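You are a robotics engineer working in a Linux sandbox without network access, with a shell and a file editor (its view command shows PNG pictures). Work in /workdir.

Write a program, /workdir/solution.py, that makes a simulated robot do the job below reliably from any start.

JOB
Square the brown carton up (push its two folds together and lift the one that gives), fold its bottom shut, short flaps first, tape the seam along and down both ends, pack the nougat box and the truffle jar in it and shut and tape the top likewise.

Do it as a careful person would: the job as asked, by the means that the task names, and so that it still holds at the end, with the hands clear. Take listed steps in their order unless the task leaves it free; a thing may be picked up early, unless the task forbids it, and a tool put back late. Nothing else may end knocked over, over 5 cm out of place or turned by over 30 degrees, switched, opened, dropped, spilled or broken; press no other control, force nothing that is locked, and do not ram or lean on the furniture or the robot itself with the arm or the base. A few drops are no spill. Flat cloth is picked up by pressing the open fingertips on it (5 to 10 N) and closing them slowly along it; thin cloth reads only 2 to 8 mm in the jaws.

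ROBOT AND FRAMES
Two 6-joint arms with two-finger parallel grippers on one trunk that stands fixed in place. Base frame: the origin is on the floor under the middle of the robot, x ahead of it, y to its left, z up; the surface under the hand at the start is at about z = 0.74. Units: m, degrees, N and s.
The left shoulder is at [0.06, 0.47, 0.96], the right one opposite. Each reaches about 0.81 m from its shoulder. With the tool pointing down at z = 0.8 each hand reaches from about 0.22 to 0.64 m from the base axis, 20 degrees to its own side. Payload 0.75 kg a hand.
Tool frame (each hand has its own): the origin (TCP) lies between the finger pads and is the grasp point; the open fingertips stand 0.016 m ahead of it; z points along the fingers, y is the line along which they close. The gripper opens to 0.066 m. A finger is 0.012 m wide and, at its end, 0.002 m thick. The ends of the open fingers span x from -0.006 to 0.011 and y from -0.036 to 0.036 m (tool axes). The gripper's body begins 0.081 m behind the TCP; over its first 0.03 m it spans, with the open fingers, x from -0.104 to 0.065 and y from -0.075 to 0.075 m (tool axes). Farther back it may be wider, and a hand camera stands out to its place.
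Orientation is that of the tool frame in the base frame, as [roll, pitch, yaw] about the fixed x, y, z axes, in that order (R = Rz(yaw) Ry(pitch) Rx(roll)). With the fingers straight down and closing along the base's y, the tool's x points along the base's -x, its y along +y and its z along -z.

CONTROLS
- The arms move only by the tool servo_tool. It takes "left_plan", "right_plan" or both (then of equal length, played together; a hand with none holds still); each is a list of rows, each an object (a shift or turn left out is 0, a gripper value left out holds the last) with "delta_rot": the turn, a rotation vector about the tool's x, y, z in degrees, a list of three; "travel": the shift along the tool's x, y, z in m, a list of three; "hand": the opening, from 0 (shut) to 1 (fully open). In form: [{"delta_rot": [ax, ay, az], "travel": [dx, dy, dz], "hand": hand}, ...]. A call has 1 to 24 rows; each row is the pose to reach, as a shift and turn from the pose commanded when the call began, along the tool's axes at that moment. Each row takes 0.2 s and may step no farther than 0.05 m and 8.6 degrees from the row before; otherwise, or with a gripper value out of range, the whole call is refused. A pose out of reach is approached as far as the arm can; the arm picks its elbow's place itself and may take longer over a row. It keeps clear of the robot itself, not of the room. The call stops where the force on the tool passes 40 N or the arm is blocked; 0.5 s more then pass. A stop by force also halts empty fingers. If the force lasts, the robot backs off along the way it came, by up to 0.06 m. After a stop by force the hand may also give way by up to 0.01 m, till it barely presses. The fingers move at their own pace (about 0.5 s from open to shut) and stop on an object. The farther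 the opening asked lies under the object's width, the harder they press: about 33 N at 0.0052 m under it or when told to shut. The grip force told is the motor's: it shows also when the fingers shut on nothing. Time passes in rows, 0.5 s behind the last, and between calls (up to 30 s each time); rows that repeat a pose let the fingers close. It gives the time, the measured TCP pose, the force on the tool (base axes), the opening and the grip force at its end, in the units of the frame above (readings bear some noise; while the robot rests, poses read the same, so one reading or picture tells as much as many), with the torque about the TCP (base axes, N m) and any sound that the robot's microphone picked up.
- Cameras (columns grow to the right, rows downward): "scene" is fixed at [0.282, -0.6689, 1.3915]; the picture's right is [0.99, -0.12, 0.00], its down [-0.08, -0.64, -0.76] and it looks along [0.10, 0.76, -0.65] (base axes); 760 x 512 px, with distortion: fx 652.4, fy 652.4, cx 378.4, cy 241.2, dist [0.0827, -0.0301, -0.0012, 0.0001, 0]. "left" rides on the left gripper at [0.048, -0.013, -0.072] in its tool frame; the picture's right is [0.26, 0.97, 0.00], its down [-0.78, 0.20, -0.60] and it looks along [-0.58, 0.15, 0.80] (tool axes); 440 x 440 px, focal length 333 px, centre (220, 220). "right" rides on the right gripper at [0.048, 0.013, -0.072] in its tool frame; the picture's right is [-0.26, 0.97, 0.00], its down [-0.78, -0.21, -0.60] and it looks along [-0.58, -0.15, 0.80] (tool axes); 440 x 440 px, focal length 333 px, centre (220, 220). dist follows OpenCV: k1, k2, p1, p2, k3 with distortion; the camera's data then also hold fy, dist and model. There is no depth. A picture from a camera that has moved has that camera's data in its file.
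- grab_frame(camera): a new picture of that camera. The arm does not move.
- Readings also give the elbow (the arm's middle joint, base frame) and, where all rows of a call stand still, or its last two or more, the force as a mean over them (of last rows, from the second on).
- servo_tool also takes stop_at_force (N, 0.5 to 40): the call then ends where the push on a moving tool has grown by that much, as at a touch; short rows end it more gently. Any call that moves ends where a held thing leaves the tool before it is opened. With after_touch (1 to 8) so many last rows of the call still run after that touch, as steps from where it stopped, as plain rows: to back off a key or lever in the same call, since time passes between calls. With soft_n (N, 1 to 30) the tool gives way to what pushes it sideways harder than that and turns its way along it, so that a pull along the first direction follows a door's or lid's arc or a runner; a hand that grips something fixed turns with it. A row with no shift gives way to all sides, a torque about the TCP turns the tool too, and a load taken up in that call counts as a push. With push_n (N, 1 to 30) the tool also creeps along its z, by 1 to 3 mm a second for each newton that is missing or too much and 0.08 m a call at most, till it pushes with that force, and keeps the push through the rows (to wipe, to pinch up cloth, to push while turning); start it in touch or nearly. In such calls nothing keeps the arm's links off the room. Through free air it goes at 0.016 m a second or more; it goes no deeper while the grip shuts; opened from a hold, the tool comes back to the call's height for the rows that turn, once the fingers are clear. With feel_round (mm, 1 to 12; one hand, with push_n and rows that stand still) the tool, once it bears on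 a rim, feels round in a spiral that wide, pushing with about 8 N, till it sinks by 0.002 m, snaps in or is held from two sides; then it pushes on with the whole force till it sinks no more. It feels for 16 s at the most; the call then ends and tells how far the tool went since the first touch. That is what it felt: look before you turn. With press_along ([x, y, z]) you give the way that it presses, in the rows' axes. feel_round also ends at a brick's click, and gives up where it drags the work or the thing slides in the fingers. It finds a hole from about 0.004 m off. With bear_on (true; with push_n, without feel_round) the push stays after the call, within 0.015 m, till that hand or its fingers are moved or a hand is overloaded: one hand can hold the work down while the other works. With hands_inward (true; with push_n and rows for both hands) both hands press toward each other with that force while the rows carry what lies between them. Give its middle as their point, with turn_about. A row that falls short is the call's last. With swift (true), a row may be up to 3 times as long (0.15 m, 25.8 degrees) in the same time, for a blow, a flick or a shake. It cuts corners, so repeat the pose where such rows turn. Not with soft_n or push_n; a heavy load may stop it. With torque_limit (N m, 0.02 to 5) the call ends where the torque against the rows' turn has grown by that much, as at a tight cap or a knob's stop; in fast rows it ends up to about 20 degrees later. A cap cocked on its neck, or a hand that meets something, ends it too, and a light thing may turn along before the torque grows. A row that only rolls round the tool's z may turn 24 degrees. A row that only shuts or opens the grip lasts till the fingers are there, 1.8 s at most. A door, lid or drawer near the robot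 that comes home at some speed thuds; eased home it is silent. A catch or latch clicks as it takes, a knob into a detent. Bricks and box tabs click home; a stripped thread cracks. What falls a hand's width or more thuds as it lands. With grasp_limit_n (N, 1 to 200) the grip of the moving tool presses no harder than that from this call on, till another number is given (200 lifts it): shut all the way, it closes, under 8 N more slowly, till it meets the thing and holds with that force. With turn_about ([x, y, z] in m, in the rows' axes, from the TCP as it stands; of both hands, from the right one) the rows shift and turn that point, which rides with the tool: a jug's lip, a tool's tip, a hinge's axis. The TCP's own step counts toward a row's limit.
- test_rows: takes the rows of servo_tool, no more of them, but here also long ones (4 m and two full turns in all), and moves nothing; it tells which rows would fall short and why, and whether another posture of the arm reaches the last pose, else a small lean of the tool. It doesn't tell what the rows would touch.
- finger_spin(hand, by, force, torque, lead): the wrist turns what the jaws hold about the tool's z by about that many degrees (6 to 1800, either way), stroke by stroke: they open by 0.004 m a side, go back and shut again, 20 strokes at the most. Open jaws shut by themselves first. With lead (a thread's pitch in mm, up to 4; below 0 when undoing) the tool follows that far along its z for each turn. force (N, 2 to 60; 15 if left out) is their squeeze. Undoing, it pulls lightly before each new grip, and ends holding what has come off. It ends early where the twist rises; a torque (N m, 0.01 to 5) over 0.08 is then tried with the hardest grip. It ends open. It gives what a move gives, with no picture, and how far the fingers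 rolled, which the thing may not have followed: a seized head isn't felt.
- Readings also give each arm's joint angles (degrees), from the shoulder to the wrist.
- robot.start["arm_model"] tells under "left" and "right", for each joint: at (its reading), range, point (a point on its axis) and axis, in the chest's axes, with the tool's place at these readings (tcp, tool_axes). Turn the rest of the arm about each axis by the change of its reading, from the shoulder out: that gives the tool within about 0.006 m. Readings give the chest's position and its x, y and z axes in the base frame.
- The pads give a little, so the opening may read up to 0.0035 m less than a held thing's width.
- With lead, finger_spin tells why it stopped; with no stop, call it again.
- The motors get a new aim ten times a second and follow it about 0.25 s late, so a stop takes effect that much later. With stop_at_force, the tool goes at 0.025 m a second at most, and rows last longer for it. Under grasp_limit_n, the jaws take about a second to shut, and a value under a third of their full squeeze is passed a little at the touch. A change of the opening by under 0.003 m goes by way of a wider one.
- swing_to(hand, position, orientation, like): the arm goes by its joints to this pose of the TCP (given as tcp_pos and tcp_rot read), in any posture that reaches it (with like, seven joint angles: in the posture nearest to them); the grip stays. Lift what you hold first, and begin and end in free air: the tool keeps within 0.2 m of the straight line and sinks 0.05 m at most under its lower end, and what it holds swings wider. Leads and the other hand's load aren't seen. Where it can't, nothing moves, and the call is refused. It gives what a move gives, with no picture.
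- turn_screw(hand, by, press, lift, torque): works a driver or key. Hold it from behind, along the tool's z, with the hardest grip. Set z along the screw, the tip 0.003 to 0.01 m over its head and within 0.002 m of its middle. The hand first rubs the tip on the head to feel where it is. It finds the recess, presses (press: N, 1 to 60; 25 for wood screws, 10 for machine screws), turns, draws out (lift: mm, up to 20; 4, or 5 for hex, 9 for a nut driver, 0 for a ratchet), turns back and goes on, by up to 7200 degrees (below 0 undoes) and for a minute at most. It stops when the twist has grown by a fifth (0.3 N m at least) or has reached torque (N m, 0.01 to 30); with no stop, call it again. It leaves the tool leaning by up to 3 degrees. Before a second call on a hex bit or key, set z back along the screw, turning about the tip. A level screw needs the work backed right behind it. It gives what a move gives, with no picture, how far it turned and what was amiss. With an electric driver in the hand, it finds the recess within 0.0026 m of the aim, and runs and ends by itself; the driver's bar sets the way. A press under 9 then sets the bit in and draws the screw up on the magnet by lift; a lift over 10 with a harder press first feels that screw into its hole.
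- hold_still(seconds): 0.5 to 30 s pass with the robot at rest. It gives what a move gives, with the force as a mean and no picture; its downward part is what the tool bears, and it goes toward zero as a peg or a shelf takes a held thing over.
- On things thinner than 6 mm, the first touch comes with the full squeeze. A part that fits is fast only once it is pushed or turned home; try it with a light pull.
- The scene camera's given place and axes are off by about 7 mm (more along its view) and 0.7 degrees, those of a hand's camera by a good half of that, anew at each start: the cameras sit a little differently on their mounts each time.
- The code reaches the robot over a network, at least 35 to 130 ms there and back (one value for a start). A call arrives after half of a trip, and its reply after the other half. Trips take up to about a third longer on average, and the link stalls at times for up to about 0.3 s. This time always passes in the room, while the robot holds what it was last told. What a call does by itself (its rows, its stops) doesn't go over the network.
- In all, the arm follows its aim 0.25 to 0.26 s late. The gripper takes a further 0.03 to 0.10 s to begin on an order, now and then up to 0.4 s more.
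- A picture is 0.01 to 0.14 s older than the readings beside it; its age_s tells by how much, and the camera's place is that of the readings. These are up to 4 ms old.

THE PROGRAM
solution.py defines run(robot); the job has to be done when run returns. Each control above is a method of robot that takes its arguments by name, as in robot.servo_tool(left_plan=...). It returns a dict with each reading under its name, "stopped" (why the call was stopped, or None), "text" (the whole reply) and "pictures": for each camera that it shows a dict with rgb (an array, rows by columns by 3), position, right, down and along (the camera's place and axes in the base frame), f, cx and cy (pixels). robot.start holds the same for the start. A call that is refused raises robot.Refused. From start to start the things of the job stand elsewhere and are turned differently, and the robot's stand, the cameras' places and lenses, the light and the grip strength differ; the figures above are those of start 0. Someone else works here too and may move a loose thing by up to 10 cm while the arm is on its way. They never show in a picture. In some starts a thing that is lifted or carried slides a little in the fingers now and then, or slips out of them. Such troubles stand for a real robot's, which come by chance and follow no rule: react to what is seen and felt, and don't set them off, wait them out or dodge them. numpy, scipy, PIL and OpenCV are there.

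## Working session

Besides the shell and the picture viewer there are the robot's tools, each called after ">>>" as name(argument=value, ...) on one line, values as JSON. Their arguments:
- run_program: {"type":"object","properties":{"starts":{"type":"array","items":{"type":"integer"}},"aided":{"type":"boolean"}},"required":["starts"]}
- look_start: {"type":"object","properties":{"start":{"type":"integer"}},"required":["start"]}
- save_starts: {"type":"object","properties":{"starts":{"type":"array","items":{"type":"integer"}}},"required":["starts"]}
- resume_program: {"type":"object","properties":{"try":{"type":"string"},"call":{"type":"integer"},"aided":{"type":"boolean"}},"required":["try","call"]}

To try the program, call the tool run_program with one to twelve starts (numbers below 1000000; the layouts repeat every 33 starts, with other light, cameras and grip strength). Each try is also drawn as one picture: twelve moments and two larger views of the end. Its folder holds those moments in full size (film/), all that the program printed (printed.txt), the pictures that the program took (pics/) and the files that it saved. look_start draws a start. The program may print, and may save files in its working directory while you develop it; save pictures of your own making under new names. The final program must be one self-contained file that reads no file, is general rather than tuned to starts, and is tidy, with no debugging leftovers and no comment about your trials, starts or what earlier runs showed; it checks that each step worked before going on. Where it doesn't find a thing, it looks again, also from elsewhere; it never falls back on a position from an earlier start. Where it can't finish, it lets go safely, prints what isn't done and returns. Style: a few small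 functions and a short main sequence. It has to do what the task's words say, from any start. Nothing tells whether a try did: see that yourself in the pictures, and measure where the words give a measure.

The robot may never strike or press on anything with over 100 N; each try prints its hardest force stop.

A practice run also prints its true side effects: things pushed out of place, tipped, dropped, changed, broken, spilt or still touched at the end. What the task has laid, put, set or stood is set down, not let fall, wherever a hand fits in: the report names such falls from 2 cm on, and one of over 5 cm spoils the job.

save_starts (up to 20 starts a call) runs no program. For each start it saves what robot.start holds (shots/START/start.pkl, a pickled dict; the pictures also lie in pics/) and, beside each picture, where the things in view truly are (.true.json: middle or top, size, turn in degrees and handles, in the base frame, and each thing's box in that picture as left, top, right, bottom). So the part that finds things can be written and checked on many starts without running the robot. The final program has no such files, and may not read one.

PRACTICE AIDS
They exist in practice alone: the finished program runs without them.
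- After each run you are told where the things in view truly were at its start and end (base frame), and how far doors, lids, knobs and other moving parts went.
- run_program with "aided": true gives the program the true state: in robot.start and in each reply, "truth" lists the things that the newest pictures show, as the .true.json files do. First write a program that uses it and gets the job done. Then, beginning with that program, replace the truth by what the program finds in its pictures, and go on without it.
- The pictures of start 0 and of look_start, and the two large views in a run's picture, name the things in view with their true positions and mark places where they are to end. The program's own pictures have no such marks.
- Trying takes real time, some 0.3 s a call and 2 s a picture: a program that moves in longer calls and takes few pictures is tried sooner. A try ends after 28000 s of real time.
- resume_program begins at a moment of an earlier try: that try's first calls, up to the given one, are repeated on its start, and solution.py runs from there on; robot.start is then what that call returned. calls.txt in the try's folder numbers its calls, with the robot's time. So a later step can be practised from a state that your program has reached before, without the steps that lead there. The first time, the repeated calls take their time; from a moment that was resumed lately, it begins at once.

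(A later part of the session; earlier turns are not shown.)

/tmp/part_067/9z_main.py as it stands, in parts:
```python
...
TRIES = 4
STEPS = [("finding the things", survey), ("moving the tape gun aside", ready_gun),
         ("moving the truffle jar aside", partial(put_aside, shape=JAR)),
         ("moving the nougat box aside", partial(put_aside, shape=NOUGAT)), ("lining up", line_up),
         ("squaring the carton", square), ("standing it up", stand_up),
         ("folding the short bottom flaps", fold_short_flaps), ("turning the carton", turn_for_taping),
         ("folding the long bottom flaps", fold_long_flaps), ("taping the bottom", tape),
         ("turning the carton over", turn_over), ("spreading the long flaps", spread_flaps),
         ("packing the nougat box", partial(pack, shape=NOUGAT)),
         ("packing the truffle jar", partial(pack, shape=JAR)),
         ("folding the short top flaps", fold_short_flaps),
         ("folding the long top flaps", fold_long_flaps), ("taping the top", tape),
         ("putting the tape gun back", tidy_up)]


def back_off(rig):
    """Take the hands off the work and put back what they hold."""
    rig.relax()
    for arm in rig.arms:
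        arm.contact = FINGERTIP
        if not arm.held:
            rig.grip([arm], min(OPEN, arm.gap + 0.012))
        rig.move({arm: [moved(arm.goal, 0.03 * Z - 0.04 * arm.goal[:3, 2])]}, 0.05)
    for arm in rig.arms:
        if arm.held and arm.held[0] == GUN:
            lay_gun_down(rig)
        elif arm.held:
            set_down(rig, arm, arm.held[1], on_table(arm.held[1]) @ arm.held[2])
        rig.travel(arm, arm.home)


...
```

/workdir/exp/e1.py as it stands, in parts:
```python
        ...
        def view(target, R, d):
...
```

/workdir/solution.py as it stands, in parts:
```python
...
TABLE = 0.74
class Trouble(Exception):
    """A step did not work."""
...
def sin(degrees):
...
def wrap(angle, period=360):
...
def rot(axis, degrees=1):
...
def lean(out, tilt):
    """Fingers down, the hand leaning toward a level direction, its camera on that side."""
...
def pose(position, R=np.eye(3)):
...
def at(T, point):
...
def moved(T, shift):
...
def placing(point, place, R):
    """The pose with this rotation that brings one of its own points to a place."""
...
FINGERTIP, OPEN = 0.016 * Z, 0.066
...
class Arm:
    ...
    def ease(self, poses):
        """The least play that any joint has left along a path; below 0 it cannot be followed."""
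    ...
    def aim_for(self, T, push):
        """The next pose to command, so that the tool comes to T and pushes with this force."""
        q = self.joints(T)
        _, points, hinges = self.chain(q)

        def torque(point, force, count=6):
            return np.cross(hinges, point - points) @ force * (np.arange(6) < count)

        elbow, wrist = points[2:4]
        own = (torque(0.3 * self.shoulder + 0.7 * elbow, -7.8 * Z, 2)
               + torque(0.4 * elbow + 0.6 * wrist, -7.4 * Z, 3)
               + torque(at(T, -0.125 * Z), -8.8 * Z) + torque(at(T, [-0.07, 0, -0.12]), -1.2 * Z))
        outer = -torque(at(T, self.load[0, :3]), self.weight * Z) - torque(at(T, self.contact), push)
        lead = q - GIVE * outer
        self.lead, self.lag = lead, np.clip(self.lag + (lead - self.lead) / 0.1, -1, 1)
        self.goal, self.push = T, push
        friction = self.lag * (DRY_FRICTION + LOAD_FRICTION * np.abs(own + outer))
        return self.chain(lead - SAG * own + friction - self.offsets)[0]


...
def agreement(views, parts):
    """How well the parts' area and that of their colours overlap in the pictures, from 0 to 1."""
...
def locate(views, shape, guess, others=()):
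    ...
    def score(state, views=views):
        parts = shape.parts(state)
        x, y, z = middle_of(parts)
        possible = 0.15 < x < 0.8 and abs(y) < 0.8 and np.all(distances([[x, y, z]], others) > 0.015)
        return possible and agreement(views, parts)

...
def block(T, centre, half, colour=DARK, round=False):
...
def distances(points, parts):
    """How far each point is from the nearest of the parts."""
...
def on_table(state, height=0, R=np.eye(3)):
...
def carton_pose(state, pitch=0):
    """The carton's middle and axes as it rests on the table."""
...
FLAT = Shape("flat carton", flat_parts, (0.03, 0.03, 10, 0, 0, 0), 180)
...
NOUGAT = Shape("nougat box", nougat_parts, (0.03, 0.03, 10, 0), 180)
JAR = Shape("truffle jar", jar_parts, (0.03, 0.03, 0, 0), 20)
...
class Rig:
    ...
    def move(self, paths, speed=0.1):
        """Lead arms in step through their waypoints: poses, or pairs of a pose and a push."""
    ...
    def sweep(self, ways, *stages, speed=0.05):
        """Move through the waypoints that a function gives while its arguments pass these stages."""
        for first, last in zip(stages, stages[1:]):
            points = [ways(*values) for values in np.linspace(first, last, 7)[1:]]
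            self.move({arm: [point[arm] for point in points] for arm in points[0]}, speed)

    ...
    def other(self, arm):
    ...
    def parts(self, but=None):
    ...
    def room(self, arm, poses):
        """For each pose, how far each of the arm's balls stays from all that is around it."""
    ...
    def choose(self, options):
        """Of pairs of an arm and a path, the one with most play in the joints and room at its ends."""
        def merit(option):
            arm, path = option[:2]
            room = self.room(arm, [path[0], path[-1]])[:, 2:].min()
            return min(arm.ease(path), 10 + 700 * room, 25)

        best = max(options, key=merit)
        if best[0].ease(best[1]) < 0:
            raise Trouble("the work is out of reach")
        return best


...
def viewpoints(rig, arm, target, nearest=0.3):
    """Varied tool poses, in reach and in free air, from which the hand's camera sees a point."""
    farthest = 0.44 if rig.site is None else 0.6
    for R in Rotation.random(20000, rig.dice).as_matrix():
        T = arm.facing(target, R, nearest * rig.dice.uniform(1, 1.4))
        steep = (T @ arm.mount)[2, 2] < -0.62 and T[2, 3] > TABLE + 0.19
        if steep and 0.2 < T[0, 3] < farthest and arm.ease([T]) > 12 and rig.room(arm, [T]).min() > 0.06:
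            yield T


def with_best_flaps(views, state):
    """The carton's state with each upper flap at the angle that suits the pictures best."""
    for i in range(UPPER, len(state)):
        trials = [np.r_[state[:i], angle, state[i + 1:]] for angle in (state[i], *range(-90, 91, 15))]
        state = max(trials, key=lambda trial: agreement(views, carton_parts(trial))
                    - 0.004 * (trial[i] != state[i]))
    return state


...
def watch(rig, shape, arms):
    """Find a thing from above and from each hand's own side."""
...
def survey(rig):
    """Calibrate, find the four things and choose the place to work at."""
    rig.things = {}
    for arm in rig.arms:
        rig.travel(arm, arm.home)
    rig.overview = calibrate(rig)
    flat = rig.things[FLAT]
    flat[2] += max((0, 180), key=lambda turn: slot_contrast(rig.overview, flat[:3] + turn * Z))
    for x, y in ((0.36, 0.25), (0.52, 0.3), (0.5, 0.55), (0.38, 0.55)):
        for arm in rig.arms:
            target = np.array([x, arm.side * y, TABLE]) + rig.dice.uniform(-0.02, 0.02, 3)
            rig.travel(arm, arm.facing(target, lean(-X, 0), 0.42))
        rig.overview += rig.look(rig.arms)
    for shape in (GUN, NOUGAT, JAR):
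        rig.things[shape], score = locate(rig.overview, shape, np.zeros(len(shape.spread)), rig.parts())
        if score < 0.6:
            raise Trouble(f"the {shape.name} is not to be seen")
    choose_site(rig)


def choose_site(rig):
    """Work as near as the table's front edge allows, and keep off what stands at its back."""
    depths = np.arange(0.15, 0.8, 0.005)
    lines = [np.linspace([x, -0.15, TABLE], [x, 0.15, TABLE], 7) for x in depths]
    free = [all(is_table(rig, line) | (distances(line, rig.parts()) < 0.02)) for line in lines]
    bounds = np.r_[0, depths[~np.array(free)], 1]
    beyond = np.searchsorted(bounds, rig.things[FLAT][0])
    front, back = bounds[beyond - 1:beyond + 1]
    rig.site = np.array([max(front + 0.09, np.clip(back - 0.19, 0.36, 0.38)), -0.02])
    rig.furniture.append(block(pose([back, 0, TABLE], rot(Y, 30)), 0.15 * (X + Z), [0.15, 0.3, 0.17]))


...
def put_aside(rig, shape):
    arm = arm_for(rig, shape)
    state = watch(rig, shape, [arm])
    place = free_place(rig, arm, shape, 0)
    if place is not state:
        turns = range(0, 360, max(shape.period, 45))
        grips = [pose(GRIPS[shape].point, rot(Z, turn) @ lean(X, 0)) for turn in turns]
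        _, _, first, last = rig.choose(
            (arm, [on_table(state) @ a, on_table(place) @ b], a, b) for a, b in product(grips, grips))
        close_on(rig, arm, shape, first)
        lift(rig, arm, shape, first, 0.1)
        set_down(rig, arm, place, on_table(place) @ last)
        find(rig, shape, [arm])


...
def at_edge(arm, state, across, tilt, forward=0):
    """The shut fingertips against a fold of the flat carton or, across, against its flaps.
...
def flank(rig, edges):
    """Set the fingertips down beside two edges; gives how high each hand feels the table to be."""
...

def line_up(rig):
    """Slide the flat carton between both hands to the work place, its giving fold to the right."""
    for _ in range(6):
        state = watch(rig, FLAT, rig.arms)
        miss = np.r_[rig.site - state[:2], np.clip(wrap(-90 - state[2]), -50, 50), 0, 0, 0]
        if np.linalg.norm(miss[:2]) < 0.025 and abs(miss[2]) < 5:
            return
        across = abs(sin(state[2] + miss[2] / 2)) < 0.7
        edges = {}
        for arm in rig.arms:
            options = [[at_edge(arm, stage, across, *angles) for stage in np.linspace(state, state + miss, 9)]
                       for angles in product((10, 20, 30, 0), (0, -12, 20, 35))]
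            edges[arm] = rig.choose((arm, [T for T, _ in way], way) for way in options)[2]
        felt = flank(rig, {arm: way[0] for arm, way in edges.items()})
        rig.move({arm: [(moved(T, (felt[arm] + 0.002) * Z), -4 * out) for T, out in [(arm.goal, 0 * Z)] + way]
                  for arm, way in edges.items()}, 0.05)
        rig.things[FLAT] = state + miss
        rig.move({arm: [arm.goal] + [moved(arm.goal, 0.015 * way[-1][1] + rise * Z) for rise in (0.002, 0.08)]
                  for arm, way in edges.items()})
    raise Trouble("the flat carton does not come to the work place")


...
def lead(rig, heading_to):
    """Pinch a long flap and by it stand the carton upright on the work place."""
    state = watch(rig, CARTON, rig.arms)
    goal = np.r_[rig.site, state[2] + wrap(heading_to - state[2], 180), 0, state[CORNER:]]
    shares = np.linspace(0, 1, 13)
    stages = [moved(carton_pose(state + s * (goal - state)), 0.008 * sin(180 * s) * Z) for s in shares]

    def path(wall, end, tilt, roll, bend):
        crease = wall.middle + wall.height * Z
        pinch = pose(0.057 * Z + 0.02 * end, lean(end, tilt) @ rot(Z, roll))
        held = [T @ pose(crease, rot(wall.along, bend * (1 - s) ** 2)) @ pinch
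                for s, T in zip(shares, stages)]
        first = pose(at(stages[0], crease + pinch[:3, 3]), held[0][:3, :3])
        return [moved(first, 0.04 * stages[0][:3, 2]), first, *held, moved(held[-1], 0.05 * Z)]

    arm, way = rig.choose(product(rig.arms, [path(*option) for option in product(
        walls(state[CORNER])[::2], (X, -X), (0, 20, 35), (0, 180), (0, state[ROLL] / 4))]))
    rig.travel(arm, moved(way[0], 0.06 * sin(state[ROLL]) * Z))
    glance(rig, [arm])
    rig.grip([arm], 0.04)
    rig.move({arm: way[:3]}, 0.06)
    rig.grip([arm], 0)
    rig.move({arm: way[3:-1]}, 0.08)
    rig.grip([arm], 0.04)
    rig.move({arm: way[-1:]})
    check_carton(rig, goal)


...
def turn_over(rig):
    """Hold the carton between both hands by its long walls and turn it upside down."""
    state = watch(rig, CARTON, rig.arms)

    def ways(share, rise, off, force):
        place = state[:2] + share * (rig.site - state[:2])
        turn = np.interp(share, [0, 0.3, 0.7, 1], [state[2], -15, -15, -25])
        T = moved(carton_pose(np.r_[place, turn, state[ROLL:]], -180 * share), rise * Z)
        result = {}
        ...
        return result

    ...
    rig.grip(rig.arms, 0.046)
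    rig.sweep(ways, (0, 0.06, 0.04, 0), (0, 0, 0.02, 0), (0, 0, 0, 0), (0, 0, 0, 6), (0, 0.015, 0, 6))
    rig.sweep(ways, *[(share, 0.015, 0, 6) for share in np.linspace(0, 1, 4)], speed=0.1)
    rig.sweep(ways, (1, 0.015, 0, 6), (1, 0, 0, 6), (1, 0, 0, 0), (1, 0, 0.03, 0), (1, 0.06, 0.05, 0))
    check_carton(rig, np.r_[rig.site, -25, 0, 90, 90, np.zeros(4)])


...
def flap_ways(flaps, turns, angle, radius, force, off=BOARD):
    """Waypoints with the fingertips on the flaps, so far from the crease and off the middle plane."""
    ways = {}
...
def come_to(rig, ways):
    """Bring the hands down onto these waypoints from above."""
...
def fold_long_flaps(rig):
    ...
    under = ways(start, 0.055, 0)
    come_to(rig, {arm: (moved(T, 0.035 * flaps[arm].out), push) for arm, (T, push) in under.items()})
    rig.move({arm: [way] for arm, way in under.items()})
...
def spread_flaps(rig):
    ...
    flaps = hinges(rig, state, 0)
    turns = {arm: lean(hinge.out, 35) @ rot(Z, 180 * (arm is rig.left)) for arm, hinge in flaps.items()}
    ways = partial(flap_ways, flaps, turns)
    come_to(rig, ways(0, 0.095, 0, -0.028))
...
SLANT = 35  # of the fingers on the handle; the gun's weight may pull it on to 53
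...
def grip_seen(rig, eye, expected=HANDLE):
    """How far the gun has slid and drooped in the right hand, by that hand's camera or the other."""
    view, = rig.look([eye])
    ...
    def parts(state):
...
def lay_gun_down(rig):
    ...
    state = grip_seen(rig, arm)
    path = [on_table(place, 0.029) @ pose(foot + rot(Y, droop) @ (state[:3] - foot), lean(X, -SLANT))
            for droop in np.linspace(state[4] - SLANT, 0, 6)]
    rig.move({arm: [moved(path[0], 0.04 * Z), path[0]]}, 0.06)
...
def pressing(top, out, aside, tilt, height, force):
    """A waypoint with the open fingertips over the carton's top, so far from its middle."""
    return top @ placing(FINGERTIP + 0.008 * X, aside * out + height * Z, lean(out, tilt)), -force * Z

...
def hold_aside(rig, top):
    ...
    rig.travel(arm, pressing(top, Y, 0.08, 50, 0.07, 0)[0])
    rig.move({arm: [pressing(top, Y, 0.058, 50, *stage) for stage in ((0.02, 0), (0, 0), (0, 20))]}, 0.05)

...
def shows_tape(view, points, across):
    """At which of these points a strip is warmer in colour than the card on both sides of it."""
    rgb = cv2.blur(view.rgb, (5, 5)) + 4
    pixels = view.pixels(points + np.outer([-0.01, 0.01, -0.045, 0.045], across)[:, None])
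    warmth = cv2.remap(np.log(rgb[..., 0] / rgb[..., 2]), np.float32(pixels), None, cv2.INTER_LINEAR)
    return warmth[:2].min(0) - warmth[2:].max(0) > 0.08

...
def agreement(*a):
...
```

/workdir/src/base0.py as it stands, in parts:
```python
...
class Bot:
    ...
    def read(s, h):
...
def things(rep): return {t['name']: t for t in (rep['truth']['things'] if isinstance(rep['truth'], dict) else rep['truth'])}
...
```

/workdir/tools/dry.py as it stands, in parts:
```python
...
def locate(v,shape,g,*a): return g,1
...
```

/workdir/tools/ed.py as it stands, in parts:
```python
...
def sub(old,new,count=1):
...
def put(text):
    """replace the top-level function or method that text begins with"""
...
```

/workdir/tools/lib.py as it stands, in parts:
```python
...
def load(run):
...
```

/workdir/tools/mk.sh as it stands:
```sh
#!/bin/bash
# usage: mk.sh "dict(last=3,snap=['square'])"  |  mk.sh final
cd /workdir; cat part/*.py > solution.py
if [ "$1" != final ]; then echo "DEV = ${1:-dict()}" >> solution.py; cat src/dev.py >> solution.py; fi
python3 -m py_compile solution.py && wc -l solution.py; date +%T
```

```bash
cd /workdir && cp -r part /tmp/part_070pre && python3 - <<'E'
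exec(open('tools/ed.py').read())
sub('''        outer = -torque(at(T, self.load[0, :3]), self.weight * Z) - torque(at(T, self.contact), push)
''','''        outer = (torque(at(T, self.load[0, :3]), -self.weight * Z)
                 + torque(at(T, self.contact), -push))
''')
sub('''        possible = 0.15 < x < 0.8 and abs(y) < 0.8 and np.all(distances([[x, y, z]], others) > 0.015)
        return possible and agreement(views, parts)''','''        vacant = np.all(distances([[x, y, z]], others) > 0.015)
        return vacant and 0.15 < x < 0.8 and abs(y) < 0.8 and agreement(views, parts)''')
sub('Move through the waypoints that a function gives while its arguments pass these stages.','Move through the waypoints that a function gives as its arguments pass these stages.')
sub('Of pairs of an arm and a path, the one with most play in the joints and room at its ends.','Of pairs of an arm and a path, the one with most joint play and room at its ends.')
sub('''        if steep and 0.2 < T[0, 3] < farthest and arm.ease([T]) > 12 and rig.room(arm, [T]).min() > 0.06:
            yield T''','''        in_reach = steep and 0.2 < T[0, 3] < farthest and arm.ease([T]) > 12
        if in_reach and rig.room(arm, [T]).min() > 0.06:
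            yield T''')
sub('''        trials = [np.r_[state[:i], angle, state[i + 1:]] for angle in (state[i], *range(-90, 91, 15))]
''','''        trials = [state] + [np.r_[state[:i], angle, state[i + 1:]] for angle in range(-90, 91, 15)]
''')
sub('''        rig.things[shape], score = locate(rig.overview, shape, np.zeros(len(shape.spread)), rig.parts())
''','''        nowhere = np.zeros(len(shape.spread))
        rig.things[shape], score = locate(rig.overview, shape, nowhere, rig.parts())
''')
sub('''    rig.furniture.append(block(pose([back, 0, TABLE], rot(Y, 30)), 0.15 * (X + Z), [0.15, 0.3, 0.17]))''','''    leaning = pose([back, 0, TABLE], rot(Y, 30))
    rig.furniture.append(block(leaning, 0.15 * (X + Z), [0.15, 0.3, 0.17]))''')
sub('''        _, _, first, last = rig.choose(
            (arm, [on_table(state) @ a, on_table(place) @ b], a, b) for a, b in product(grips, grips))''','''        _, _, first, last = rig.choose((arm, [on_table(state) @ a, on_table(place) @ b], a, b)
                                       for a, b in product(grips, grips))''')
put('''
def line_up(rig):
    """Bring the flat carton to the work place, its giving fold to the right."""
    for _ in range(6):
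        state = watch(rig, FLAT, rig.arms)
        miss = np.r_[rig.site - state[:2], np.clip(wrap(-90 - state[2]), -50, 50), 0, 0, 0]
        if np.linalg.norm(miss[:2]) < 0.025 and abs(miss[2]) < 5:
            return
        slide_flat(rig, np.linspace(state, state + miss, 9))
    raise Trouble("the flat carton does not come to the work place")
''')
sub('def line_up(rig):','''def slide_flat(rig, stages):
    """Slide the flat carton between both hands through these states."""
    across, edges, slides, exits = abs(sin(stages[:, 2].mean())) < 0.7, {}, {}, {}
    for arm in rig.arms:
        options = [[at_edge(arm, stage, across, *angles) for stage in stages]
                   for angles in product((10, 20, 30, 0), (0, -12, 20, 35))]
        edges[arm] = rig.choose((arm, [T for T, _ in way], way) for way in options)[2]
    felt = flank(rig, {arm: way[0] for arm, way in edges.items()})
    for arm, way in edges.items():
        raised = (felt[arm] + 0.002) * Z
        slides[arm] = [moved(arm.goal, raised)] + [(moved(T, raised), -4 * out) for T, out in way]
        last, out = moved(way[-1][0], raised), way[-1][1]
        exits[arm] = [last] + [moved(last, 0.015 * out + rise * Z) for rise in (0.002, 0.08)]
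    rig.move(slides, 0.05)
    rig.things[FLAT] = stages[-1]
    rig.move(exits)


def line_up(rig):''')
sub('''    stages = [moved(carton_pose(state + s * (goal - state)), 0.008 * sin(180 * s) * Z) for s in shares]''','''    stages = [moved(carton_pose(state + s * (goal - state)), 0.008 * sin(180 * s) * Z)
              for s in shares]''')
sub('''(0, 0, 0, 0), (0, 0, 0, 6), (0, 0.015, 0, 6))''','''(0, 0, 0, 0), (0, 0, 0, 6),
              (0, 0.015, 0, 6))''')
sub('''(1, 0, 0.03, 0), (1, 0.06, 0.05, 0))''','''(1, 0, 0.03, 0),
              (1, 0.06, 0.05, 0))''')
sub('Waypoints with the fingertips on the flaps, so far from the crease and off the middle plane.','Waypoints with the fingertips on the flaps, so far from the crease and off their plane.')
sub('''    come_to(rig, {arm: (moved(T, 0.035 * flaps[arm].out), push) for arm, (T, push) in under.items()})''','''    come_to(rig, {arm: (moved(T, 0.035 * flaps[arm].out), 0 * Z) for arm, (T, _) in under.items()})''')
sub('''@ rot(Z, 180 * (arm is rig.left)) for arm, hinge in flaps.items()}''','''@ rot(Z, 180 * (arm is rig.left))
             for arm, hinge in flaps.items()}''')
sub("How far the gun has slid and drooped in the right hand, by that hand's camera or the other.","How far the gun has slid and drooped in the right hand, seen by either hand's camera.")
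sub('''    path = [on_table(place, 0.029) @ pose(foot + rot(Y, droop) @ (state[:3] - foot), lean(X, -SLANT))
''','''    handle = state[:3] - foot
    path = [on_table(place, 0.029) @ pose(foot + rot(Y, droop) @ handle, lean(X, -SLANT))
''')
sub('''    return top @ placing(FINGERTIP + 0.008 * X, aside * out + height * Z, lean(out, tilt)), -force * Z''','''    spot = aside * out + height * Z
    return top @ placing(FINGERTIP + 0.008 * X, spot, lean(out, tilt)), -force * Z''')
sub('''    rig.move({arm: [pressing(top, Y, 0.058, 50, *stage) for stage in ((0.02, 0), (0, 0), (0, 20))]}, 0.05)''','''    stages = (0.02, 0), (0, 0), (0, 20)
    rig.move({arm: [pressing(top, Y, 0.058, 50, *stage) for stage in stages]}, 0.05)''')
sub('''    warmth = cv2.remap(np.log(rgb[..., 0] / rgb[..., 2]), np.float32(pixels), None, cv2.INTER_LINEAR)
''','''    red, _, blue = np.moveaxis(cv2.remap(rgb, np.float32(pixels), None, cv2.INTER_LINEAR), 2, 0)
    warmth = np.log((red + 4) / (blue + 4))
''')
sub('rgb = cv2.blur(view.rgb, (5, 5)) + 4','rgb = cv2.blur(view.rgb, (5, 5))')
s=open('part/9z_main.py').read();a=s.index('STEPS = [');b=s.index('\n\n\ndef back_off')
s=s[:a]+'''STEPS = [("finding the things", survey),
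         ("moving the tape gun aside", ready_gun),
         ("moving the truffle jar aside", partial(put_aside, shape=JAR)),
         ("moving the nougat box aside", partial(put_aside, shape=NOUGAT)),
         ("lining the flat carton up", line_up),
         ("squaring the carton", square),
         ("standing the carton up", stand_up),
         ("folding the short bottom flaps", fold_short_flaps),
         ("turning the carton for taping", turn_for_taping),
         ("folding the long bottom flaps", fold_long_flaps),
         ("taping the bottom", tape),
         ("turning the carton over", turn_over),
         ("spreading the long flaps", spread_flaps),
         ("packing the nougat box", partial(pack, shape=NOUGAT)),
         ("packing the truffle jar", partial(pack, shape=JAR)),
         ("folding the short top flaps", fold_short_flaps),
         ("folding the long top flaps", fold_long_flaps),
         ("taping the top", tape),
         ("putting the tape gun back", tidy_up)]'''+s[b:]
open('part/9z_main.py','w').write(s)
E
awk 'length>100{print FILENAME":"FNR":"length": "$0}' part/*.py; OMP_NUM_THREADS=1 STRAY=100 LIM=2 python3 tools/dry.py 2 31 | cut -c1-100; tools/mk.sh final; cp solution.py /workdir/final_v1.py
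```

```text
2 [ 0.38 -0.02] t=1042 tape>draw_tape>roll r PLATE 2 mm
31 [ 0.36 -0.02] t=1043 line_up>slide_flat>flank>travel l PLATE 0 mm; tape>draw_tape>roll r PLATE -1
1509 solution.py
22:39:14
```

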